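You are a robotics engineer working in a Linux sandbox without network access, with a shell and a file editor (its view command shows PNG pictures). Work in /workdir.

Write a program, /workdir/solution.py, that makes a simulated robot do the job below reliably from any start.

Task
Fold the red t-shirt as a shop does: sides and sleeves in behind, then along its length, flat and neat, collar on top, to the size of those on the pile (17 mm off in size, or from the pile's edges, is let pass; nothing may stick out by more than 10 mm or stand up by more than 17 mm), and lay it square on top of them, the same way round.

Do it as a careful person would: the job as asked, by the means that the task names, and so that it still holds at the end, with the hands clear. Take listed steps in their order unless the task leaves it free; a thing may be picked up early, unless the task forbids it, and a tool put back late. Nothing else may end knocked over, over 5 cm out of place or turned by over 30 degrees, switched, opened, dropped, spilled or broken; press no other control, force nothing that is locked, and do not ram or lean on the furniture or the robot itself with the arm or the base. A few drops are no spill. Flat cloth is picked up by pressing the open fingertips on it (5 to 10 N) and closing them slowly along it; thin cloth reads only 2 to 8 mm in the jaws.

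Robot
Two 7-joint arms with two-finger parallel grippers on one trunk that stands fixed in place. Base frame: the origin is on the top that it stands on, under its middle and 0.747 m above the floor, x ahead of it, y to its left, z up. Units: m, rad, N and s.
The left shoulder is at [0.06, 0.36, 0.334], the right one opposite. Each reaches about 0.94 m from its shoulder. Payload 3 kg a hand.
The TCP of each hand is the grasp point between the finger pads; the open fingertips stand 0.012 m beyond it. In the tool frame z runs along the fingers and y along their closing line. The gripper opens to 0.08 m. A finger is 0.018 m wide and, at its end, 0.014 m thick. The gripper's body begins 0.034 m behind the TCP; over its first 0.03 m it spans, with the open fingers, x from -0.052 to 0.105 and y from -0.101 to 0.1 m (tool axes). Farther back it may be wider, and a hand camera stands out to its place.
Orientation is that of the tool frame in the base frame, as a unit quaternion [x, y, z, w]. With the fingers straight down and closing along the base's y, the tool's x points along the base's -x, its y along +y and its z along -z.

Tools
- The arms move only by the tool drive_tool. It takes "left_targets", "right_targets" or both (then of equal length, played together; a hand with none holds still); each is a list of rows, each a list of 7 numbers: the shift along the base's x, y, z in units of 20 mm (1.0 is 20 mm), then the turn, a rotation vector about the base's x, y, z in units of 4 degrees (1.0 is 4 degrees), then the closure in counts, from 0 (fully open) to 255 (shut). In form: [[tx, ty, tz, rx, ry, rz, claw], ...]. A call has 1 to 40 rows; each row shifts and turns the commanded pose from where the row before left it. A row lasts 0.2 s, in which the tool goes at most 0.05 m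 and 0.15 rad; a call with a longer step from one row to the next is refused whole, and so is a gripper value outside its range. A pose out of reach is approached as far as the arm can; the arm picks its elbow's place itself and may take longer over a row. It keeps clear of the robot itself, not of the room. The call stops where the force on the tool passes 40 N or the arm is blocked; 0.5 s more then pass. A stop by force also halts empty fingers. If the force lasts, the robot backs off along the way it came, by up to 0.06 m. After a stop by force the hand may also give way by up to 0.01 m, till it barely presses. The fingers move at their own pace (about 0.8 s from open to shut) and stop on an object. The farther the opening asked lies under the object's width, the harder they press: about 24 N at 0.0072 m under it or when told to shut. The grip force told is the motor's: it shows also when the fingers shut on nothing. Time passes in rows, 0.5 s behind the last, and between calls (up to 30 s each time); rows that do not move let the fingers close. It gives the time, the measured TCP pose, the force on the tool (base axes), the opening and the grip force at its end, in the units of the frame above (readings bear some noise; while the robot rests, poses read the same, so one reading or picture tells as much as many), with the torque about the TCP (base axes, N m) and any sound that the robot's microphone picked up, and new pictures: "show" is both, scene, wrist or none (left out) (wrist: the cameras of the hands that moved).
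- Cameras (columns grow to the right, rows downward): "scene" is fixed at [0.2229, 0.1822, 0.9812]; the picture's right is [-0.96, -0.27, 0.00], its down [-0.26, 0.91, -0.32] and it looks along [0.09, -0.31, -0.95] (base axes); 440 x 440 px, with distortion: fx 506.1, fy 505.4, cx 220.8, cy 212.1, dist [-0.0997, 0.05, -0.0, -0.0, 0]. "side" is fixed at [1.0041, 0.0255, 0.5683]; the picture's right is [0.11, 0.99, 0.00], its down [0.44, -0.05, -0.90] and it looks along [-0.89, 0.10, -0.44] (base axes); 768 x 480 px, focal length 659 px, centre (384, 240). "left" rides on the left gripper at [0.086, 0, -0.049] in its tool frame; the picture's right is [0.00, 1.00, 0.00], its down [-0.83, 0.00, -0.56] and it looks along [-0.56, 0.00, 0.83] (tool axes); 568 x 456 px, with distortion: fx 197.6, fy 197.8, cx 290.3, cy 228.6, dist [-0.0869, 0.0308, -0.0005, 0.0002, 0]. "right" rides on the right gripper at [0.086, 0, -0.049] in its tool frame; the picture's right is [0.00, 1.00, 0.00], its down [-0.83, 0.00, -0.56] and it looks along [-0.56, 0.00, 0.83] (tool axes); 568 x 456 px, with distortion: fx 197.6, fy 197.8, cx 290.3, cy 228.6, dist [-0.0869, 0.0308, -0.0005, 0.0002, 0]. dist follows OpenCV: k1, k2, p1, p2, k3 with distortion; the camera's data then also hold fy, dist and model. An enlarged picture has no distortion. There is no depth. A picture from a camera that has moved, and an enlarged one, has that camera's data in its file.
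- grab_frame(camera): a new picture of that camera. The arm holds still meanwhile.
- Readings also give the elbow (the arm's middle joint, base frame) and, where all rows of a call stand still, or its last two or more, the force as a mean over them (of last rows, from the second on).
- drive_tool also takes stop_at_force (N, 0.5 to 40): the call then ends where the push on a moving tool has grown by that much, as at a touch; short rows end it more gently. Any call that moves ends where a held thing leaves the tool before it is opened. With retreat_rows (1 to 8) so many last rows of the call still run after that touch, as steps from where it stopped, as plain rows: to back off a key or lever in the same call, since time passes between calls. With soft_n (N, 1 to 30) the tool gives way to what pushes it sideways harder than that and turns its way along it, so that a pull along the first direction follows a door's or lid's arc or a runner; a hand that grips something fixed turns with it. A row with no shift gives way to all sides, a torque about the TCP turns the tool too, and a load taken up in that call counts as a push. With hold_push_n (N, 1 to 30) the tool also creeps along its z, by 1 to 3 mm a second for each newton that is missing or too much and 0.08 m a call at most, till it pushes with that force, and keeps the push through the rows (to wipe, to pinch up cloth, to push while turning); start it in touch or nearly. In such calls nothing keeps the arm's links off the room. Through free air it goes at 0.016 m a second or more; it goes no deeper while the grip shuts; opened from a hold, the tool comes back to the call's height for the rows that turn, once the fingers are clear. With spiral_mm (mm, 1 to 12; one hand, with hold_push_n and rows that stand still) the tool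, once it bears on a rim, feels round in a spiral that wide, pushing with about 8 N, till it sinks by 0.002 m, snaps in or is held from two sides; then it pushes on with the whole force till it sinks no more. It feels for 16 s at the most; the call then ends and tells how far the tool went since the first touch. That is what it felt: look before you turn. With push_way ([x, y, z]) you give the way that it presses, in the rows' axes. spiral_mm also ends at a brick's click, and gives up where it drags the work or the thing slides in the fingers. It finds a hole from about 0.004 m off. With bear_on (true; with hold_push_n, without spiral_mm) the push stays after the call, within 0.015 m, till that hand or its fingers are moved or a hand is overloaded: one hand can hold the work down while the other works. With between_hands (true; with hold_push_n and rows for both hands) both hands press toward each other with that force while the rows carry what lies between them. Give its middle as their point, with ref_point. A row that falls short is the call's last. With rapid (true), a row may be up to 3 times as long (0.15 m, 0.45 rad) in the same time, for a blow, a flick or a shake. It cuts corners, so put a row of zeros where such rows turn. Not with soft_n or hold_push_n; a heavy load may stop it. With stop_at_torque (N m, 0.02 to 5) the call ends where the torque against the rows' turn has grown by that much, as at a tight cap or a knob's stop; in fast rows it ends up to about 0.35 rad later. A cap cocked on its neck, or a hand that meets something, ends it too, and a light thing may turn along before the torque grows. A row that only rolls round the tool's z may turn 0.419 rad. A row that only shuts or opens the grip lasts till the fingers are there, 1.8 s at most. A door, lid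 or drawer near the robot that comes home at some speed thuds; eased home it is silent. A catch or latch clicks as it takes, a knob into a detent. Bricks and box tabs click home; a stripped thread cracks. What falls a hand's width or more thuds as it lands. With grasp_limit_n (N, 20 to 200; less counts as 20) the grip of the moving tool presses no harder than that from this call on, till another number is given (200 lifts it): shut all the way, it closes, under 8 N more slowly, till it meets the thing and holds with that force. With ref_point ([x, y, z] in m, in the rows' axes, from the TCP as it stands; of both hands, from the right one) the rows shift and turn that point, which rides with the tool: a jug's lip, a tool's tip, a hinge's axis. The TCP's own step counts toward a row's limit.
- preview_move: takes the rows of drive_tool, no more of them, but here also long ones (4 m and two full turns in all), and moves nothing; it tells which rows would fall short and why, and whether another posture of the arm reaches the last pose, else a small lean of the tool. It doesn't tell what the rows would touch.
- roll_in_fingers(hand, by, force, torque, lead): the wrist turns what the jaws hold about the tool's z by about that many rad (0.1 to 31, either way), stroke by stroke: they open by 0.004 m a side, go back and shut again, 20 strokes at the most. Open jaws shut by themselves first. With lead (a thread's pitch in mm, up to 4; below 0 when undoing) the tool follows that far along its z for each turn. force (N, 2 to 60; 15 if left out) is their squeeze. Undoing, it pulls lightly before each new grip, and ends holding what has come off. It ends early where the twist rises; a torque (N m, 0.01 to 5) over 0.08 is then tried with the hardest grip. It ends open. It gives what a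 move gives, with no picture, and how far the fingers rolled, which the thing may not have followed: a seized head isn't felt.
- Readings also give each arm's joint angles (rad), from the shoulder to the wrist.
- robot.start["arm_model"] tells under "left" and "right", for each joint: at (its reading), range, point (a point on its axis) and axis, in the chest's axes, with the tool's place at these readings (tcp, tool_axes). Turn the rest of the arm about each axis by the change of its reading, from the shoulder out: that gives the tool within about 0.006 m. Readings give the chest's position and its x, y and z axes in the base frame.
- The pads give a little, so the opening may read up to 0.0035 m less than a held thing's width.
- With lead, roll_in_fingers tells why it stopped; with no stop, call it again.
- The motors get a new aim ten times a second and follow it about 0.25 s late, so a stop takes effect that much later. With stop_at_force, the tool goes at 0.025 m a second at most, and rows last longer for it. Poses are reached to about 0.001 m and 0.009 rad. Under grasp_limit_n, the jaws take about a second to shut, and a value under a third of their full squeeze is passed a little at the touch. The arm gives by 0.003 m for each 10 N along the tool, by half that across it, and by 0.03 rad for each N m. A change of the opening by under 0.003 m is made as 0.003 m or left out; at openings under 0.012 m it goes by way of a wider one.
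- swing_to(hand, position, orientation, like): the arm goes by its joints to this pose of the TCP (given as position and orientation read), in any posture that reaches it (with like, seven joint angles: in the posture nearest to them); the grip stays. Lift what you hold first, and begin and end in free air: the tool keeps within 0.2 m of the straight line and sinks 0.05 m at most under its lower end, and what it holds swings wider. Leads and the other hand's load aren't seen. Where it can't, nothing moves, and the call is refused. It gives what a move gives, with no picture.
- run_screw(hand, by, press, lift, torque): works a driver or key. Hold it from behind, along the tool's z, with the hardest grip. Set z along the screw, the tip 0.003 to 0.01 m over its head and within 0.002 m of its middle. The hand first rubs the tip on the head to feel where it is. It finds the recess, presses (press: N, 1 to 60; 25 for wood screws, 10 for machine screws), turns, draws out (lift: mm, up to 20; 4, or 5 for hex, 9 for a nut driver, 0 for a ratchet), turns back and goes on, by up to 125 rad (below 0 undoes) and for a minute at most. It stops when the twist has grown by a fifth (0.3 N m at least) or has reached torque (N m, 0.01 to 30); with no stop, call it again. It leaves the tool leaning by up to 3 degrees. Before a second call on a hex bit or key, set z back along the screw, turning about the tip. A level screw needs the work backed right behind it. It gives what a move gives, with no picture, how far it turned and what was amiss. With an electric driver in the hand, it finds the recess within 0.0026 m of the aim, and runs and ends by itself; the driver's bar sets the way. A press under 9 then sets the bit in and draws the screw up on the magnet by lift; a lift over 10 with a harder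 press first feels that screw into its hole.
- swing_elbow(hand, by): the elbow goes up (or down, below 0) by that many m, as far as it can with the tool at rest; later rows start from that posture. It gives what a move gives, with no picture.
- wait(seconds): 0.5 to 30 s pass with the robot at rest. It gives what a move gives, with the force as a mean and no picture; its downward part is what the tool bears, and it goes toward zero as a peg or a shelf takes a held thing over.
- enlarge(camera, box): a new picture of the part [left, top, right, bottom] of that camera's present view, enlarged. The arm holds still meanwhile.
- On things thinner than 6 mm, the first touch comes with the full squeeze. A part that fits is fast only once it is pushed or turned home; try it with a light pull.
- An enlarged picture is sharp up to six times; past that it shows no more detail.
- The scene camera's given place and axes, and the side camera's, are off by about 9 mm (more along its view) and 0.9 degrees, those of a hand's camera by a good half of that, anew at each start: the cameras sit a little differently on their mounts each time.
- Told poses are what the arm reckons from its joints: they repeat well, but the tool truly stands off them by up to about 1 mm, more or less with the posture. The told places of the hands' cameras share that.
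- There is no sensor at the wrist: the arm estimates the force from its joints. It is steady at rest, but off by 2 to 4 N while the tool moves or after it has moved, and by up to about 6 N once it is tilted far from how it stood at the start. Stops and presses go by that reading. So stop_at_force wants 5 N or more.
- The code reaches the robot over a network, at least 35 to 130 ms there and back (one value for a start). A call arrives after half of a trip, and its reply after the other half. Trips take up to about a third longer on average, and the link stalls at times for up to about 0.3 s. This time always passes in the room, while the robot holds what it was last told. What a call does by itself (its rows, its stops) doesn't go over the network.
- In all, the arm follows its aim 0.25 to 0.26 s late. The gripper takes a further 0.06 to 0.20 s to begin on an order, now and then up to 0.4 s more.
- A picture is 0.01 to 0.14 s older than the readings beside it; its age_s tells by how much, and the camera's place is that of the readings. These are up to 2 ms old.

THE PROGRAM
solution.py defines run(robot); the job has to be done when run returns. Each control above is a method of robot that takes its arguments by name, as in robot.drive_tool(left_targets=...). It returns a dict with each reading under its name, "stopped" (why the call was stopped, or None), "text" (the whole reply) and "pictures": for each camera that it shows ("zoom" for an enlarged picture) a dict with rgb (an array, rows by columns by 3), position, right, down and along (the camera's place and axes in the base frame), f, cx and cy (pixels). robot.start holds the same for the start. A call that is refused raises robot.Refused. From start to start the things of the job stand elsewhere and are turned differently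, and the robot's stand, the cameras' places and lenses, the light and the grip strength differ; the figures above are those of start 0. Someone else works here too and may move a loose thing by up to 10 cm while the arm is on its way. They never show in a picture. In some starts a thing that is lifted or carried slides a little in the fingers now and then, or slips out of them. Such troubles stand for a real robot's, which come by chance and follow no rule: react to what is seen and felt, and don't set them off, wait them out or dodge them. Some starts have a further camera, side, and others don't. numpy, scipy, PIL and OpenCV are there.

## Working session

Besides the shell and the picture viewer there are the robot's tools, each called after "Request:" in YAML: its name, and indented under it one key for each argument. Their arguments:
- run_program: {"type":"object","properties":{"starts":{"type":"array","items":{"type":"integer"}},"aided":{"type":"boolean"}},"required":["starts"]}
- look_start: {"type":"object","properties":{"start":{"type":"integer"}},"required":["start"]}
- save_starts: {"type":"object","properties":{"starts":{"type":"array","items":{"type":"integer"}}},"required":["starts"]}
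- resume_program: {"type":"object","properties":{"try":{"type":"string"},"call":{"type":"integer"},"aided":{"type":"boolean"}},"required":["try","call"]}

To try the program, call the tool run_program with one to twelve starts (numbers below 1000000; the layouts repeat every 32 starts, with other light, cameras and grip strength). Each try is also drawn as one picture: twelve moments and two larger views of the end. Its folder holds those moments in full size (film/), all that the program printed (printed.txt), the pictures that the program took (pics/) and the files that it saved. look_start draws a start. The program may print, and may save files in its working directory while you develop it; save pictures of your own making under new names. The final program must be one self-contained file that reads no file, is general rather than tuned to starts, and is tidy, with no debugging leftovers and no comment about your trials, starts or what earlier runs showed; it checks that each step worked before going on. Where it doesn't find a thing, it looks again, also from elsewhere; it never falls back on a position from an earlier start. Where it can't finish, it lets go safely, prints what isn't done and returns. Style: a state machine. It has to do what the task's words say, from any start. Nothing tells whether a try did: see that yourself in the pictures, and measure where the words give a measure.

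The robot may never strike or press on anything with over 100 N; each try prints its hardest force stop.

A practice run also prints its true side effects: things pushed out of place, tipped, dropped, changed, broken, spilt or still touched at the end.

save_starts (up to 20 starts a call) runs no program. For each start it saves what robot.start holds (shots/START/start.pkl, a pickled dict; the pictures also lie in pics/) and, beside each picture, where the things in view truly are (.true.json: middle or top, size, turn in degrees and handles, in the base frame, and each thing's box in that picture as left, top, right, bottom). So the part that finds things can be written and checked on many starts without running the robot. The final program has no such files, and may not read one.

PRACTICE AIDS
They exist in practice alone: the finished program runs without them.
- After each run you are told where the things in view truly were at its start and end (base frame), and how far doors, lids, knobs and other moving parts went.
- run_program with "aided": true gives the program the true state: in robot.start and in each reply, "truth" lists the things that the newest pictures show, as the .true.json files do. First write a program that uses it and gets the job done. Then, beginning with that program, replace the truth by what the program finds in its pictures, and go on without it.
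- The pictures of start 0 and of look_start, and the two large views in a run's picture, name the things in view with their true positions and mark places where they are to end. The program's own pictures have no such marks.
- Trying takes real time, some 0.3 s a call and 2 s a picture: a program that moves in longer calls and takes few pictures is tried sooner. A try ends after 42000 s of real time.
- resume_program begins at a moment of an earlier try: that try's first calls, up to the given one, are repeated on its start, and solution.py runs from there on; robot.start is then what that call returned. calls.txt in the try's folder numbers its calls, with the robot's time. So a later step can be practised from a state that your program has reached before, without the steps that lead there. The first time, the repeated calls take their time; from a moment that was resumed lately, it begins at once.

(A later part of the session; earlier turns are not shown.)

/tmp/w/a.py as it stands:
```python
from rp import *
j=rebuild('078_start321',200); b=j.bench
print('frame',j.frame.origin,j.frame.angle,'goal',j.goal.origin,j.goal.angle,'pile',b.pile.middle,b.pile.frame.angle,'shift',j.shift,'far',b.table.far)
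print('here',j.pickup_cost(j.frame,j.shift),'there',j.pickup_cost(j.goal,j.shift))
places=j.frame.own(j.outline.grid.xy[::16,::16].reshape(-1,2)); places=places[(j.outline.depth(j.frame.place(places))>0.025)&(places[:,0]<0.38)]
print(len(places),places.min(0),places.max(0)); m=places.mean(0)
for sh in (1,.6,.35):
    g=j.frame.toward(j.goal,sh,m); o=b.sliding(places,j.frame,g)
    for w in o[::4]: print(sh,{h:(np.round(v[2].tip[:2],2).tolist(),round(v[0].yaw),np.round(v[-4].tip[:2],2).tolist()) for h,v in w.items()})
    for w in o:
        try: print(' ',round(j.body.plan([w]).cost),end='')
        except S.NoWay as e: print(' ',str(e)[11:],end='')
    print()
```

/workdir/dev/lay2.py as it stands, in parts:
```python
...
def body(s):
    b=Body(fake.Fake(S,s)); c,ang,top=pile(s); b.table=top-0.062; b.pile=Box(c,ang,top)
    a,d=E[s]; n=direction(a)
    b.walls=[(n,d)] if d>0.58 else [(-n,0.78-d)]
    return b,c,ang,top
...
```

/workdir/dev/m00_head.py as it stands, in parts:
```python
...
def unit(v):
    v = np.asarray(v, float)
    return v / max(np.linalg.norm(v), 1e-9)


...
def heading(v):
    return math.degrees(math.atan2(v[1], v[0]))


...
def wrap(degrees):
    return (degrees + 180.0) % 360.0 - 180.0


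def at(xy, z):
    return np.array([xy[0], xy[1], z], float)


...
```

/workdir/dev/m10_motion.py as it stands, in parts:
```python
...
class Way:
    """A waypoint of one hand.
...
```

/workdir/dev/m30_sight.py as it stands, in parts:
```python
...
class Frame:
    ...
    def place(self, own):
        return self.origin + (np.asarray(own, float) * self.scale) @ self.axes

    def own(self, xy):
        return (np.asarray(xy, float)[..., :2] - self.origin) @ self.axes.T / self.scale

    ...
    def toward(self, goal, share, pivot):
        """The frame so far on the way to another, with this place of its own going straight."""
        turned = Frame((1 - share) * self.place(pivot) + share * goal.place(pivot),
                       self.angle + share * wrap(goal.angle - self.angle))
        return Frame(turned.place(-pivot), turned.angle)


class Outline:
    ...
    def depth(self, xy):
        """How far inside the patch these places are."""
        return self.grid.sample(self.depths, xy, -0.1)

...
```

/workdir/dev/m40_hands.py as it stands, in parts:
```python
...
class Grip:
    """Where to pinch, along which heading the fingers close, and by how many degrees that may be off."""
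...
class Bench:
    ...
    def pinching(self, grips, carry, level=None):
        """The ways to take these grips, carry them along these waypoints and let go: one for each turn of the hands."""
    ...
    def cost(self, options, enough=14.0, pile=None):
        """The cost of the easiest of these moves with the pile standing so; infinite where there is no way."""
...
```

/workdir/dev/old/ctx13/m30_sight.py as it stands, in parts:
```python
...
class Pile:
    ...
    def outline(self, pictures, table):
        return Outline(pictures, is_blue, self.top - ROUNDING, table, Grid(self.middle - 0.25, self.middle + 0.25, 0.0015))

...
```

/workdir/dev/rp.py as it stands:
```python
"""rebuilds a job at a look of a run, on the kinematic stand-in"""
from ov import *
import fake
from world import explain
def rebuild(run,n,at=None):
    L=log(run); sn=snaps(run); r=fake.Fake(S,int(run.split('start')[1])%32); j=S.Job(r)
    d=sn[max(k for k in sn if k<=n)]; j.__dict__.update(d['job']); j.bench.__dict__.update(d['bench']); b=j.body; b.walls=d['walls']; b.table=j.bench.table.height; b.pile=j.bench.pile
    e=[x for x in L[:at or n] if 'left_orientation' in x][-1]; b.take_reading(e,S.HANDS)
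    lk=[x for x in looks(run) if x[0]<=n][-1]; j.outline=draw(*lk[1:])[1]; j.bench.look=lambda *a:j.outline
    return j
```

```bash
cd /workdir/dev; sed -n 1,460p m10_motion.py
```

```text
# ----------------------------------------------------------------------------------------------
# Arms: kinematics, clearance and motion
#
# A pose is six numbers: the place of the fingertips, then yaw, pitch and roll in degrees. With all
# angles zero the fingers point down and close along y, and the camera is on the side of the robot.
# Pitch tips the wrist away from the camera, roll tips it along the closing line.
# ----------------------------------------------------------------------------------------------

FINGER_END = 0.012
FINGERS_DOWN = np.diag([-1.0, 1.0, -1.0])
# Balls round the wrist, gripper, camera and fingers, in the tool frame: x, y, z, radius.
HAND_BALLS = np.array([
    [0, 0, -0.235, 0.055], [0, 0, -0.185, 0.055], [0, 0, -0.13, 0.062],
    [0, 0.07, -0.068, 0.038], [0, -0.07, -0.068, 0.038], [0, 0.025, -0.068, 0.038],
    [0, -0.025, -0.068, 0.038], [-0.032, 0, -0.066, 0.026], [0.05, 0, -0.08, 0.025],
    [0.086, 0, -0.058, 0.025], [0, 0.03, -0.015, 0.024], [0, -0.03, -0.015, 0.024]])
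# The lowest corners of the gripper's body and camera, in the tool frame.
HAND_CORNERS = np.array([[x, side * y, -0.034] for side in (1, -1)
                         for x, y in ((-0.052, 0.02), (-0.025, 0.1), (0.025, 0.1), (0.105, 0.025))])
LINK_RADII = np.array([0.085, 0.075, 0.07, 0.07, 0.07, 0.068, 0.068, 0.068, 0.065] + [0.052] * 6)
BALL_RADII = np.concatenate([LINK_RADII, HAND_BALLS[:, 3]])
BALL_LINKS = [0, 0, 0, 0, 1, 1, 2, 2, 3] + [4] * 6 + [6] * len(HAND_BALLS)
COLUMN, MOVING, HAND = slice(0, 4), slice(4, None), slice(len(LINK_RADII), None)
# The camera mast on the robot's stand, as balls: x, y, z, radius.
MAST_BALLS = np.array([[0, 0, 0.03, 0.06], [0.03, 0, 0.09, 0.04]]
                      + [[-0.02 - 0.1 * z, 0, z, 0.04] for z in np.arange(0.12, 0.95, 0.07)])


def rotation(poses):
    """Orientation matrices of poses."""
    angles = np.asarray(poses)[..., 3:] * [1, 1, -1]
    matrices = Rotation.from_euler("ZYX", angles.reshape(-1, 3), degrees=True).as_matrix() @ FINGERS_DOWN
    return matrices.reshape(angles.shape[:-1] + (3, 3))


def ball_gap(a, radii_a, b, radii_b):
    """Least gap between two sets of balls; leading axes are kept."""
    square = (a * a).sum(-1)[..., :, None] + (b * b).sum(-1)[..., None, :] - 2 * a @ np.swapaxes(b, -1, -2)
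    return (np.sqrt(np.maximum(square, 0)) - radii_a[:, None] - radii_b).min(axis=(-1, -2))


class Arm:
    """Kinematics of one arm, from the model that the robot tells. Works on many postures at once."""

    def __init__(self, model, chest):
        self.zero = np.array(model["at"])
        self.limits = np.array(model["range"])
        self.limits[3, 0] = 0.75  # a stretched elbow counts as the joint's end
        points, axes = np.array(model["point"]) + chest, np.array([unit(a) for a in model["axis"]])
        self.foot, self.sense = points[0, :2], np.sign(axes[0, 2])
        self.joints = np.stack([np.c_[points, np.ones(7)], np.c_[axes, np.zeros(7)]], -1)
        self.twists = np.zeros((7, 4, 4))
        self.twists[:, :3, :3] = np.cross(np.eye(3), axes[:, None])
        self.twists[:, :3, 3] = np.cross(points, axes)
        self.squares = self.twists @ self.twists
        self.tool = np.eye(4)
        self.tool[:3, :3] = Rotation.from_matrix(np.array(model["tool_axes"]).T).as_matrix()
        self.tool[:3, 3] = np.array(model["tcp"]) + chest
        shoulder, elbow, wrist = points[1], points[3], points[4]
        fore = axes[4] * np.sign(axes[4] @ (wrist - elbow))
        balls = [at(shoulder, 0.08), at(shoulder, 0.2), shoulder + 0.055 * axes[1], shoulder - 0.055 * axes[1],
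                 (shoulder + points[2]) / 2, 0.8 * points[2] + 0.2 * shoulder,
                 elbow + 0.045 * axes[3], elbow - 0.045 * axes[3], wrist - 0.27 * fore]
        balls += [wrist - back * fore + side * wide * axes[5]
                  for back, wide in ((0.17, 0.05), (0.085, 0.065), (0.0, 0.065)) for side in (1, -1)]
        balls += list(self.tool[:3, 3] + HAND_BALLS[:, :3] @ self.tool[:3, :3].T)
        self.ball_points = np.c_[balls, np.ones(len(balls))][..., None]

    def frames(self, q):
        turned = (q - self.zero)[..., None, None]
        frames = np.eye(4) + np.sin(turned) * self.twists + (1 - np.cos(turned)) * self.squares
        for i in range(1, 7):
            frames[..., i, :, :] = frames[..., i - 1, :, :] @ frames[..., i, :, :]
        return frames

    def balls(self, q):
        return (self.frames(q)[..., BALL_LINKS, :3, :] @ self.ball_points)[..., 0]

    def slack(self, q):
        """How far each joint is from its nearer end, and the arm from having shoulder and wrist straight at once."""
        bent = 0.6 * np.hypot(q[..., 1:2], q[..., 5:6]) + 0.04
        return np.concatenate([np.minimum(q - self.limits[:, 0], self.limits[:, 1] - q), bent], -1)

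    def follow(self, q, paths, rounds):
        """Joint angles along paths of poses, reached by the least joint motion as the robot does it."""
        rots = rotation(paths)
        places = paths[..., :3] - FINGER_END * rots[..., 2]
        q = np.tile(q, (len(paths), 1))
        joints, misses = np.empty(paths.shape[:2] + (7,)), np.empty(paths.shape[:2])
        for step in range(paths.shape[1]):
            for _ in range(rounds):
                frames = self.frames(q)
                tool = frames[:, 6] @ self.tool
                spin = rots[:, step] @ np.swapaxes(tool[:, :3, :3], 1, 2)
                error = np.concatenate([places[:, step] - tool[:, :3, 3],
                                        (spin[:, [2, 0, 1], [1, 2, 0]] - spin[:, [1, 2, 0], [2, 0, 1]]) / 2], 1)
                lines = frames[:, :, :3] @ self.joints
                lever, axes = tool[:, None, :3, 3] - lines[..., 0], lines[..., 1]
                jacobian = np.concatenate([axes[..., [1, 2, 0]] * lever[..., [2, 0, 1]]
                                           - axes[..., [2, 0, 1]] * lever[..., [1, 2, 0]], axes], 2)
                pull = np.linalg.solve(np.swapaxes(jacobian, 1, 2) @ jacobian + 1e-4 * np.eye(6), error[..., None])
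                q = q + np.clip((jacobian @ pull)[..., 0], -0.6, 0.6)
            joints[:, step], misses[:, step] = q, np.linalg.norm(error, axis=1)
        return joints, misses

    def posture(self, pose, swivel=0.0):
        """Easy joint angles for a pose, with the elbow swung aside by about so many rad."""
        bearing = heading(pose[:2] - self.foot)
        roll = self.limits[6].mean() + math.radians(
            wrap(self.sense * (bearing - pose[3]) - math.degrees(self.limits[6].mean())))
        seed = np.array([self.sense * math.radians(bearing) - 0.9 * swivel, 0.3, swivel, 2.2, 0.0, 1.0, roll])
        return self.follow(seed, pose[None, None], 12)[0][0, 0]


class Way:
    """A waypoint of one hand.

    Without a place the hand stays where it is. Without a yaw it keeps the one it has, plus spin.
    give tells by how many degrees yaw, pitch and roll may depart from these wishes at little cost;
    with give=None the whole orientation stays as it was, but for spin. lean tips the wrist along
    the base's x and y by so many degrees, whatever the yaw.
    """

    def __init__(self, tip=None, yaw=None, pitch=0.0, roll=0.0, give=None, spin=0.0, lean=(0.0, 0.0),
                 claw=None, rows=1, speed=0.24):
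        self.tip, self.yaw, self.pitch, self.roll, self.give = tip, yaw, pitch, roll, give
        self.spin, self.lean, self.claw, self.rows, self.speed = spin, lean, claw, rows, speed


EXACT, FREE = (0, 0, 0), (60, 40, 30)
# What has to be left to each limit: to be at ease, the step that makes a unit of strain, in a plan, and at the least.
MARGINS = {"reach": (0.18, 0.06, 0.04, 0.02), "aim": (-0.02, 0.01, -0.006, -0.008), "room": (0.035, 0.012, 0.008, -0.004),
           "gap": (0.035, 0.01, 0.014, 0.0), "floor": (0.014, 0.005, 0.002, 0.0)}
# Where a swing may end short of its goal: how much farther apart, what share of the way back to rest, and how much higher.
DETOURS = ((0, 0, 0), (0.05, 0, 0.12), (0.12, 0, 0.2), (0.1, 0.5, 0.1), (0, 1, 0), (0.1, 1, 0.1))
# First guesses of the search for orientations: shares of the give in yaw, pitch and roll of both hands.
SCATTER = np.random.default_rng(0).normal(0.0, 0.5, (48, 6))


def rest_place(hand):
    return np.array([0.42, 0.2 * SIDE[hand], 0.36])


class Stance:
    """What a hand is told, and the joint angles that go with it."""

    def __init__(self, pose, claw, q):
        self.pose, self.claw, self.q = pose, claw, q


class Plan:
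    """The chosen one of several moves: its number, cost and waypoints, and the stances at the first of them."""

    def __init__(self, index, cost, ways, first):
        self.index, self.cost, self.ways, self.first = index, cost, ways, first


class Body:
    """Moves the hands along waypoints, choosing their orientations so that the arms reach and keep clear."""

    def __init__(self, robot):
        self.robot = robot
        chest = np.array(robot.start["chest position"])
        self.arms = {h: Arm(robot.start["arm_model"][h], chest) for h in HANDS}
        self.walls = [(np.array([-1.0, 0.0]), 0.2)]
        self.table = -0.005
        self.pile = None
        self.last = robot.start
        self.now = {h: Stance(np.zeros(6), 0 if self.opening(h) > 0.02 else SHUT, None) for h in HANDS}
        self.take_reading(robot.start, HANDS)

    def opening(self, hand):
        return self.last[hand + "_opening"]

    def measured(self, hand):
        """The pose that the hand has, as against the one it is told."""
        matrix = Rotation.from_quat(self.last[hand + "_orientation"]).as_matrix()
        yaw, pitch, roll = Rotation.from_matrix(matrix @ FINGERS_DOWN).as_euler("ZYX", degrees=True)
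        return np.r_[self.last[hand + "_position"] + FINGER_END * matrix[:, 2], yaw, pitch, -roll]

    def tip(self, hand):
        return self.measured(hand)[:3]

    def fell_short(self):
        return "out of reach" in self.last["text"]

    def take_reading(self, reply, reset=()):
        self.last = reply
        for hand, old in self.now.items():
            pose = old.pose
            if hand in reset:
                pose = self.measured(hand)
                pose[3] = old.pose[3] + wrap(pose[3] - old.pose[3])
            self.now[hand] = Stance(pose, old.claw, np.array(reply[hand + "_joint angles"]))

    def room(self, balls):
        """The gaps from an arm's balls to the walls, to the mast and from its hand to its own column."""
        moving, radii = balls[..., MOVING, :], BALL_RADII[MOVING]
        gaps = [(far - moving[..., :2] @ normal - radii).min(-1) for normal, far in self.walls]
        gaps.append(ball_gap(moving, radii, MAST_BALLS[:, :3], MAST_BALLS[:, 3]))
        gaps.append(ball_gap(balls[..., HAND, :], BALL_RADII[HAND], balls[..., COLUMN, :], BALL_RADII[COLUMN]))
        return np.stack(gaps, -1)

    def margins(self, paths, start, rounds):
        """Follows paths on the model. Gives the joint angles and, for each step, what is left to each limit."""
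        joints, balls, left = {}, {}, {}
        for hand, arm in self.arms.items():
            if hand not in paths:
                balls[hand] = arm.balls(start[hand].q)
                continue
            q, misses = arm.follow(start[hand].q, paths[hand], rounds)
            joints[hand], balls[hand] = q, arm.balls(q)
            corners = paths[hand][..., None, :3] + (HAND_CORNERS - FINGER_END * UP) @ np.swapaxes(
                rotation(paths[hand]), -1, -2)
            floor = corners[..., 2] - np.minimum(self.table, paths[hand][..., 2:3])
            if self.pile is not None:
                floor = np.minimum(floor, self.pile.distance(corners))
            left.update({(hand, "reach"): arm.slack(q), (hand, "aim"): -misses[..., None],
                         (hand, "room"): self.room(balls[hand]), (hand, "floor"): floor})
        left["other", "gap"] = ball_gap(balls["left"], BALL_RADII, balls["right"], BALL_RADII)[..., None]
        return joints, left

    def keys(self, hand, pose, ways):
        """The wished poses from this one on, and for each open choice how it changes them."""
        poses, choices = [pose], []
        for i, way in enumerate(ways, 1):
            pose = pose.copy()
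            pose[:3] = pose[:3] if way.tip is None else way.tip
            pose[3] = (pose[3] if way.yaw is None else way.yaw) + way.spin
            if way.give is not None:
                outward = pose[:2] - self.arms[hand].foot
                lean = np.interp(norm(outward), [0.15, 0.22, 0.32, 0.45, 0.7, 0.8, 0.9], [40, 28, 14, 0, 0, -15, -45])
                easy = lean * direction(heading(outward) - pose[3]) * (np.array(way.give[1:]) >= 20)
                pose[4:] = easy + [way.pitch, way.roll] + norm(way.lean) * direction(heading(way.lean) - pose[3])
                for column, give in enumerate(way.give, 3):
                    if give:
                        effect = np.zeros((len(ways) + 1, 6))
                        for j in range(i, len(ways) + 1):
                            later = ways[j - 1]
                            if j > i and (later.yaw is not None if column == 3 else later.give is not None):
                                break
                            effect[j, column] = give
                        choices.append((column - 3, effect))
            poses.append(pose)
        return np.array(poses), choices

    @staticmethod
    def blend(counts):
        """The matrix that spreads key poses evenly over so many steps each."""
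        marks = np.concatenate([i + np.arange(1, n + 1) / n for i, n in enumerate(counts)])
        return np.maximum(0, 1 - np.abs(marks[:, None] - np.arange(len(counts) + 1)))

    @staticmethod
    def evened(ways):
        length = max(len(w) for w in ways.values())
        return {h: list(w) + [Way()] * (length - len(w)) for h, w in ways.items()}

    def arrange(self, ways, start=None, rounds=7):
        """Settles the open orientations. Gives the cost and waypoints with nothing left open."""
        start, ways = start or self.now, self.evened(ways)
        keys, effects = {}, []
        for hand in ways:
            keys[hand], choices = self.keys(hand, start[hand].pose, ways[hand])
            effects += [(hand, *choice) for choice in choices]
        count = len(effects)
        basis = {h: np.array([e * (owner == h) for owner, _, e in effects]).reshape(count, *keys[h].shape) for h in ways}
        steps = np.max([np.maximum(np.linalg.norm(np.diff(k[:, :3], axis=0), axis=1) / 0.07,
                                   np.abs(np.diff(k[:, 3:], axis=0)).max(axis=1) / 25) for k in keys.values()], axis=0)
        opened = np.any([[bool(w.give and any(w.give)) for w in ways[h]] for h in ways], axis=0)
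        blend = self.blend(np.maximum(np.ceil(steps), 1 + opened).astype(int))

        def strains(x):
            paths = {h: blend @ (keys[h] + np.tensordot(x, basis[h], 1)) for h in ways}
            joints, left = self.margins(paths, start, 2)
            parts = [np.maximum(0, MARGINS[kind][0] - value) / MARGINS[kind][1] for (_, kind), value in left.items()]
            for hand, q in joints.items():
                parts += [np.diff(q, axis=1) / 1.2, q[:, -1:, 2] / 1.5]
            return np.concatenate([x] + [p.reshape(len(x), -1) for p in parts], axis=1)

        x = np.zeros(count)
        cost = float((strains(x[None]) ** 2).sum())
        if cost > 12 and count:
            groups = [3 * HANDS.index(hand) + column for hand, column, _ in effects]
            trials = np.vstack([x, SCATTER[:, groups]])
            costs = (strains(trials) ** 2).sum(axis=1)
            x, cost = trials[costs.argmin()], float(costs.min())
        for _ in range(rounds if count and cost > 1 else 0):
            probe = strains(x + np.vstack([np.zeros(count), 0.02 * np.eye(count)]))
            slope = (probe[1:] - probe[0]) / 0.02
            trials = np.array([x - np.linalg.solve(slope @ slope.T + damping * np.eye(count), slope @ probe[0])
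                               for damping in (0.0, 1.0, 4.0, 16.0, 64.0, 256.0, 2000.0, 20000.0)])
            costs = (strains(trials) ** 2).sum(axis=1)
            gain = cost - costs.min()
            if gain > 0:
                x, cost = trials[costs.argmin()], float(costs.min())
            if gain < 0.05 + 0.01 * cost:
                break
        settled = {}
        for hand in ways:
            poses = (keys[hand] + np.tensordot(x, basis[hand], 1))[1:]
            settled[hand] = [Way(p[:3], *p[3:], EXACT, claw=w.claw, rows=w.rows, speed=w.speed)
                             for p, w in zip(poses, ways[hand])]
        return cost, settled

    def rows(self, ways, start=None, strict=False):
        """One stance for each row of the move, checked on the model. Raises NoWay.

        Unless strict, a limit that is passed already at the start may stay so.
        """
        start, ways = start or self.now, self.evened(ways)
        keys = {h: self.keys(h, start[h].pose, w)[0] for h, w in ways.items()}
        counts = np.max([[max(way.rows, norm(step[:3]) / (0.2 * way.speed), norm(step[3:]) / 8.0) - 1e-6
                          for way, step in zip(ways[h], np.diff(keys[h], axis=0))] for h in ways], axis=0)
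        counts = np.ceil(counts).astype(int)
        paths = {h: np.vstack([k[:1], self.blend(counts) @ k])[None] for h, k in keys.items()}
        joints, left = self.margins(paths, start, 3 if strict else 7)
        for (hand, kind), value in left.items():
            _, step, planned, least = MARGINS[kind]
            short = (value[0] < (planned if strict else np.minimum(least, value[0, 0] - step / 5))).any(axis=1)
            if short.any():
                place = paths.get(hand, next(iter(paths.values())))[0, short.argmax(), :3]
                raise NoWay(f"not enough {kind} for the {hand} arm near {np.round(place, 2)}")
        stances = {}
        for hand in ways:
            claw, claws = start[hand].claw, []
            for way, n in zip(ways[hand], counts):
                claw = claw if way.claw is None else way.claw
                claws += [claw] * n
            stances[hand] = [Stance(*s) for s in zip(paths[hand][0, 1:], claws, joints[hand][0, 1:])]
        return stances

    def foresee(self, ways, start=None):
        """The stances of both hands after these waypoints. Raises NoWay."""
        start = start or self.now
        stances = self.rows(ways, start)
        return {h: stances[h][-1] if h in stances else start[h] for h in HANDS}

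    def plan(self, options, enough=14.0):
        """Chooses among moves that begin with the hands empty: a later one only where it is much easier. Raises NoWay."""
        best, why = None, NoWay("there is no move to choose from")
        for swivel in (0.0, 0.5, -0.5):
            for index, ways in enumerate(options):
                start = dict(self.now)
                for hand, (first, *_) in ways.items():
                    pose = self.keys(hand, start[hand].pose, [first])[0][1]
                    start[hand] = Stance(pose, start[hand].claw, self.arms[hand].posture(pose, swivel))
                cost, settled = self.arrange(ways, start)
                if best is None or cost < 0.8 * best.cost:
                    try:
                        start = self.foresee({h: w[:1] for h, w in settled.items()}, start)
                        self.rows(settled, start, strict=True)
                    except NoWay as refusal:
                        why = refusal
                        continue
                    best = Plan(index, cost, settled, {h: start[h] for h in ways})
                    if cost < enough:
                        return best
            if best is not None and best.cost < 4 * enough:
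                break
        if best is None:
            raise why
        return best

    def swing_room(self, stances, order):
        """The least clearance while the arms swing by their joints to these stances, one after the other."""
        now, gaps = dict(self.now), []
        for hand in order:
            balls = self.arms[hand].balls(np.linspace(now[hand].q, stances[hand].q, 14)[1:])
            others = self.arms[OTHER[hand]].balls(now[OTHER[hand]].q)
            gaps += [self.room(balls).min(), ball_gap(balls, BALL_RADII, others, BALL_RADII).min(),
                     (balls[:, HAND, 2] - BALL_RADII[HAND]).min() - self.table - 0.05]
            if self.pile is not None:
                gaps.append((self.pile.distance(balls[:, HAND]) - BALL_RADII[HAND]).min())
            now[hand] = stances[hand]
        return min(gaps)

    def swing_routes(self, first):
        """Stances from which the hands can go straight to these, each with the order to swing there in."""
        middle = np.mean([stance.pose[:3] for stance in first.values()], axis=0)
        start = {**self.now, **first}
        for give, (apart, back, up) in itertools.product((None, FREE), DETOURS):
            ways = {h: [Way((1 - back) * s.pose[:3] + back * rest_place(h) + apart * unit(s.pose[:3] - middle) + up * UP, give=give)]
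                    for h, s in first.items()}
            try:
                stances = self.foresee(self.arrange(ways, start)[1], start)
            except NoWay:
                continue
            order = max(itertools.permutations(first), key=lambda hands: self.swing_room(stances, hands))
            if self.swing_room(stances, order) > 0.003:
                yield stances, order

    def begin(self, plan):
        """Takes the hands to a plan's first waypoints: straight where that leaves the arms at ease, else by swings."""
        for hand, stance in plan.first.items():
            self.now[hand].pose[3] += 360 * round((stance.pose[3] - self.now[hand].pose[3]) / 360)
        first = {h: w[:1] for h, w in plan.ways.items()}
        with contextlib.suppress(NoWay):
            self.rows(plan.ways, self.foresee(first), strict=True)
            if self.arrange(plan.ways)[0] < 1.3 * plan.cost + 8:
                return self.move(first)
        for route in self.swing_routes(plan.first):
            with contextlib.suppress(NoWay):
                stopped = self.swing(*route)
                arrived = all(norm(self.now[h].pose[:3] - w[0].tip) < 0.005 for h, w in first.items())
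                return stopped if stopped or arrived else self.move(first)
        self.rows(plan.ways)
        return self.move(first)

    def swing(self, stances, order):
        for hand in order:
            pose, matrix = stances[hand].pose, rotation(stances[hand].pose)
            try:
                reply = self.robot.swing_to(hand=hand, position=(pose[:3] - FINGER_END * matrix[:, 2]).tolist(),
                                            orientation=Rotation.from_matrix(matrix).as_quat().tolist(),
                                            like=stances[hand].q.tolist())
            except self.robot.Refused as refusal:
                raise NoWay(f"the {hand} arm can't swing there") from refusal
            self.now[hand].pose = pose.copy()
            self.take_reading(reply, (hand,))
            if reply["stopped"]:
                return reply["stopped"]
        return None

    def move(self, ways, jolts=0, **options):
        """Drives the hands along the waypoints. Gives the reason where the move was stopped, else None.

        The move goes on after a row that fell a little short, and after so many stops by force.
        """
        if any(w.give and any(w.give) for hand in ways for w in ways[hand]):
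            ways = self.arrange(ways)[1]
        stances = self.rows(ways)
        while any(stances.values()):
            reply = self.drive({hand: rows[:40] for hand, rows in stances.items()}, options)
            jolt = re.search(r"row (\d+).*passed its limit", reply["stopped"] or "")
            short = re.search(r"out of reach.*row (\d+)", reply["text"])
            self.take_reading(reply, ways if reply["stopped"] or short else ())
            done, jolts = int(jolt[1]) - 1 if jolt else int(short[1]) if short else 40, jolts - bool(jolt)
            offs = np.abs([self.tip(hand) - rows[:max(done, 1)][-1].pose[:3] for hand, rows in stances.items()])
            if reply["stopped"] and not (jolt and jolts >= 0 and (offs < [0.035, 0.035, 0.006]).all()):
                return reply["stopped"]
            if short and offs.max() > 0.035:
                return "a hand fell short"
            stances = {hand: rows[done:] for hand, rows in stances.items()}
        return None

    def drive(self, stances, options):
        call = dict(options)
        for hand, rows in stances.items():
            poses = np.array([s.pose for s in [self.now[hand]] + rows])
            rots = rotation(poses)
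            shifts = np.diff(poses[:, :3] - FINGER_END * rots[..., 2], axis=0)
            spins = Rotation.from_matrix(rots[1:] @ np.swapaxes(rots[:-1], 1, 2)).as_rotvec()
            if np.linalg.norm(shifts, axis=1).max() > 0.0499 or np.linalg.norm(spins, axis=1).max() > 0.149:
                call["rapid"] = True
            call[hand + "_targets"] = [[*map(float, shift / 0.02), *map(float, np.degrees(spin) / 4), int(s.claw)]
                                       for shift, spin, s in zip(shifts, spins, rows)]
            self.now[hand] = rows[-1]
        return self.robot.drive_tool(**call)
```

```bash
cd /workdir/dev; python3 - < /tmp/w/a.py 2>&1 | cut -c1-700
```

```text
frame [0.27067313 0.01212208] 86.98462663463883 goal [ 0.45   -0.0375] 161.59327320190906 pile [0.21679317 0.56736996] 173.59327320190906 shift [ 0.16 -0.12] far 0.5240000000000002
here 54.89885053488234 there 12.66574990942279
22 [ 0.04698631 -0.03470402] [0.16808266 0.04350876]
1 {'left': ([0.24, 0.18], -93, [0.28, -0.03]), 'right': ([0.31, 0.06], 15, [0.41, 0.01])}
1 {'left': ([0.26, 0.18], -89, [0.28, -0.0]), 'right': ([0.24, 0.06], 17, [0.39, -0.06])}
1 {'left': ([0.24, 0.18], -93, [0.28, -0.03]), 'right': ([0.26, 0.06], 16, [0.4, -0.03])}
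  reach for the left arm near [0.24 0.18 0.09]  reach for the left arm near [0.24 0.18 0.09]  reach for the left arm near [0.24 0.18 0.09]  reach for the left arm near [0.24 0.18 0.09]  reach for the left arm near [0.26 0.18 0.09]  reach for the left arm near [0.26 0.18 0.09]  reach for the left arm near [0.26 0.18 0.09]  reach for the left arm near [0.26 0.18 0.09]  reach for the left arm near [0.24 0.18 0.09]  reach for the left arm near [0.24 0.18 0.09]  reach for the left arm near [0.24 0.18 0.09]  reach for the left arm near [0.24 0.18 0.09]
0.6 {'left': ([0.24, 0.18], -75, [0.25, 0.06]), 'right': ([0.31, 0.06], 32, [0.38, 0.03])}
0.6 {'left': ([0.26, 0.18], -71, [0.26, 0.08]), 'right': ([0.28, 0.06], 34, [0.37, 0.01])}
0.6 {'left': ([0.26, 0.18], -71, [0.26, 0.08]), 'right': ([0.26, 0.06], 35, [0.35, -0.01])}
  reach for the left arm near [0.24 0.18 0.09]  reach for the left arm near [0.24 0.18 0.09]  gap for the other arm near [0.24 0.18 0.09]  reach for the left arm near [0.24 0.18 0.09]  reach for the left arm near [0.26 0.18 0.09]  reach for the left arm near [0.26 0.18 0.09]  gap for the other arm near [0.26 0.18 0.09]  reach for the left arm near [0.26 0.18 0.09]  reach for the left arm near [0.26 0.18 0.09]  reach for the left arm near [0.26 0.18 0.09]  reach for the left arm near [0.26 0.18 0.09]  reach for the left arm near [0.26 0.18 0.09]
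0.35 {'left': ([0.24, 0.18], -63, [0.24, 0.12]), 'right': ([0.31, 0.06], 43, [0.36, 0.04])}
0.35 {'left': ([0.26, 0.18], -59, [0.26, 0.13]), 'right': ([0.28, 0.06], 45, [0.33, 0.03])}
0.35 {'left': ([0.31, 0.06], -62, [0.36, 0.04]), 'right': ([0.24, 0.18], 58, [0.24, 0.12])}
  reach for the left arm near [0.24 0.18 0.09]  reach for the left arm near [0.24 0.18 0.09]  reach for the left arm near [0.24 0.18 0.09]  reach for the left arm near [0.24 0.18 0.09]  reach for the left arm near [0.26 0.18 0.09]  reach for the left arm near [0.26 0.18 0.09]  reach for the left arm near [0.26 0.18 0.09]  gap for the other arm near [0.26 0.18 0.09]  gap for the other arm near [0.31 0.06 0.09]  gap for the other arm near [0.31 0.06 0.09]  gap for the other arm near [0.31 0.06 0.09]  gap for the other arm near [0.31 0.06 0.09]
```

```bash
cd /workdir/dev; cat > /tmp/w/a.py <<'E'
from rp import *
import time
j=rebuild('078_start321',200); b=j.bench
places=j.frame.own(j.outline.grid.xy[::16,::16].reshape(-1,2)); places=places[(j.outline.depth(j.frame.place(places))>0.025)&(places[:,0]<0.38)]
m=places.mean(0)
def opts(pl,pr,goal,lean):
    frame=j.frame; turn=S.wrap(goal.angle-frame.angle); steps=int(abs(turn)//15)+1
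    paths=np.array([frame.toward(goal,s,m).place([pl,pr]) for s in np.linspace(0,1,steps+1)])
    ap=lambda k,i: lean*S.unit(paths[k,i]-paths[k,1-i])
    return b.pinching({h:S.Grip(paths[0,i],S.heading(paths[:,i].mean(axis=0)-b.body.arms[h].foot)+90-turn/2,60,0.02,ap(0,i)) for i,h in enumerate(S.HANDS)},
      {h:[S.Way(S.at(p,b.table.height),spin=turn/steps,speed=.1) for p in paths[1:,i]] for i,h in enumerate(S.HANDS)})
for sh in (1,.5):
  g=j.frame.toward(j.goal,sh,m)
  for pl,pr in (((.168,.04),(.047,-.035)),((.168,-.035),(.047,.04)),((.175,-.05),(.03,.05)),((.175,.05),(.03,-.05)),((.175,0),(.03,0)),((.175,-.05),(.03,-.05))):
    print(sh,pl,pr,[round(min(b.cost(opts(pl,pr,g,l),20),999)) for l in (0,12)])
E
time python3 - < /tmp/w/a.py 2>&1 | cut -c1-300
```

```text
1 (0.168, 0.04) (0.047, -0.035) [999, 999]
1 (0.168, -0.035) (0.047, 0.04) [17, 4]
1 (0.175, -0.05) (0.03, 0.05) [4, 2]
1 (0.175, 0.05) (0.03, -0.05) [999, 999]
1 (0.175, 0) (0.03, 0) [41, 999]
1 (0.175, -0.05) (0.03, -0.05) [15, 8]
0.5 (0.168, 0.04) (0.047, -0.035) [999, 999]
0.5 (0.168, -0.035) (0.047, 0.04) [24, 4]
0.5 (0.175, -0.05) (0.03, 0.05) [4, 1]
0.5 (0.175, 0.05) (0.03, -0.05) [49, 41]
0.5 (0.175, 0) (0.03, 0) [35, 13]
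0.5 (0.175, -0.05) (0.03, -0.05) [14, 2]
real	0m15.557s
user	0m15.602s
sys	0m0.120s
```

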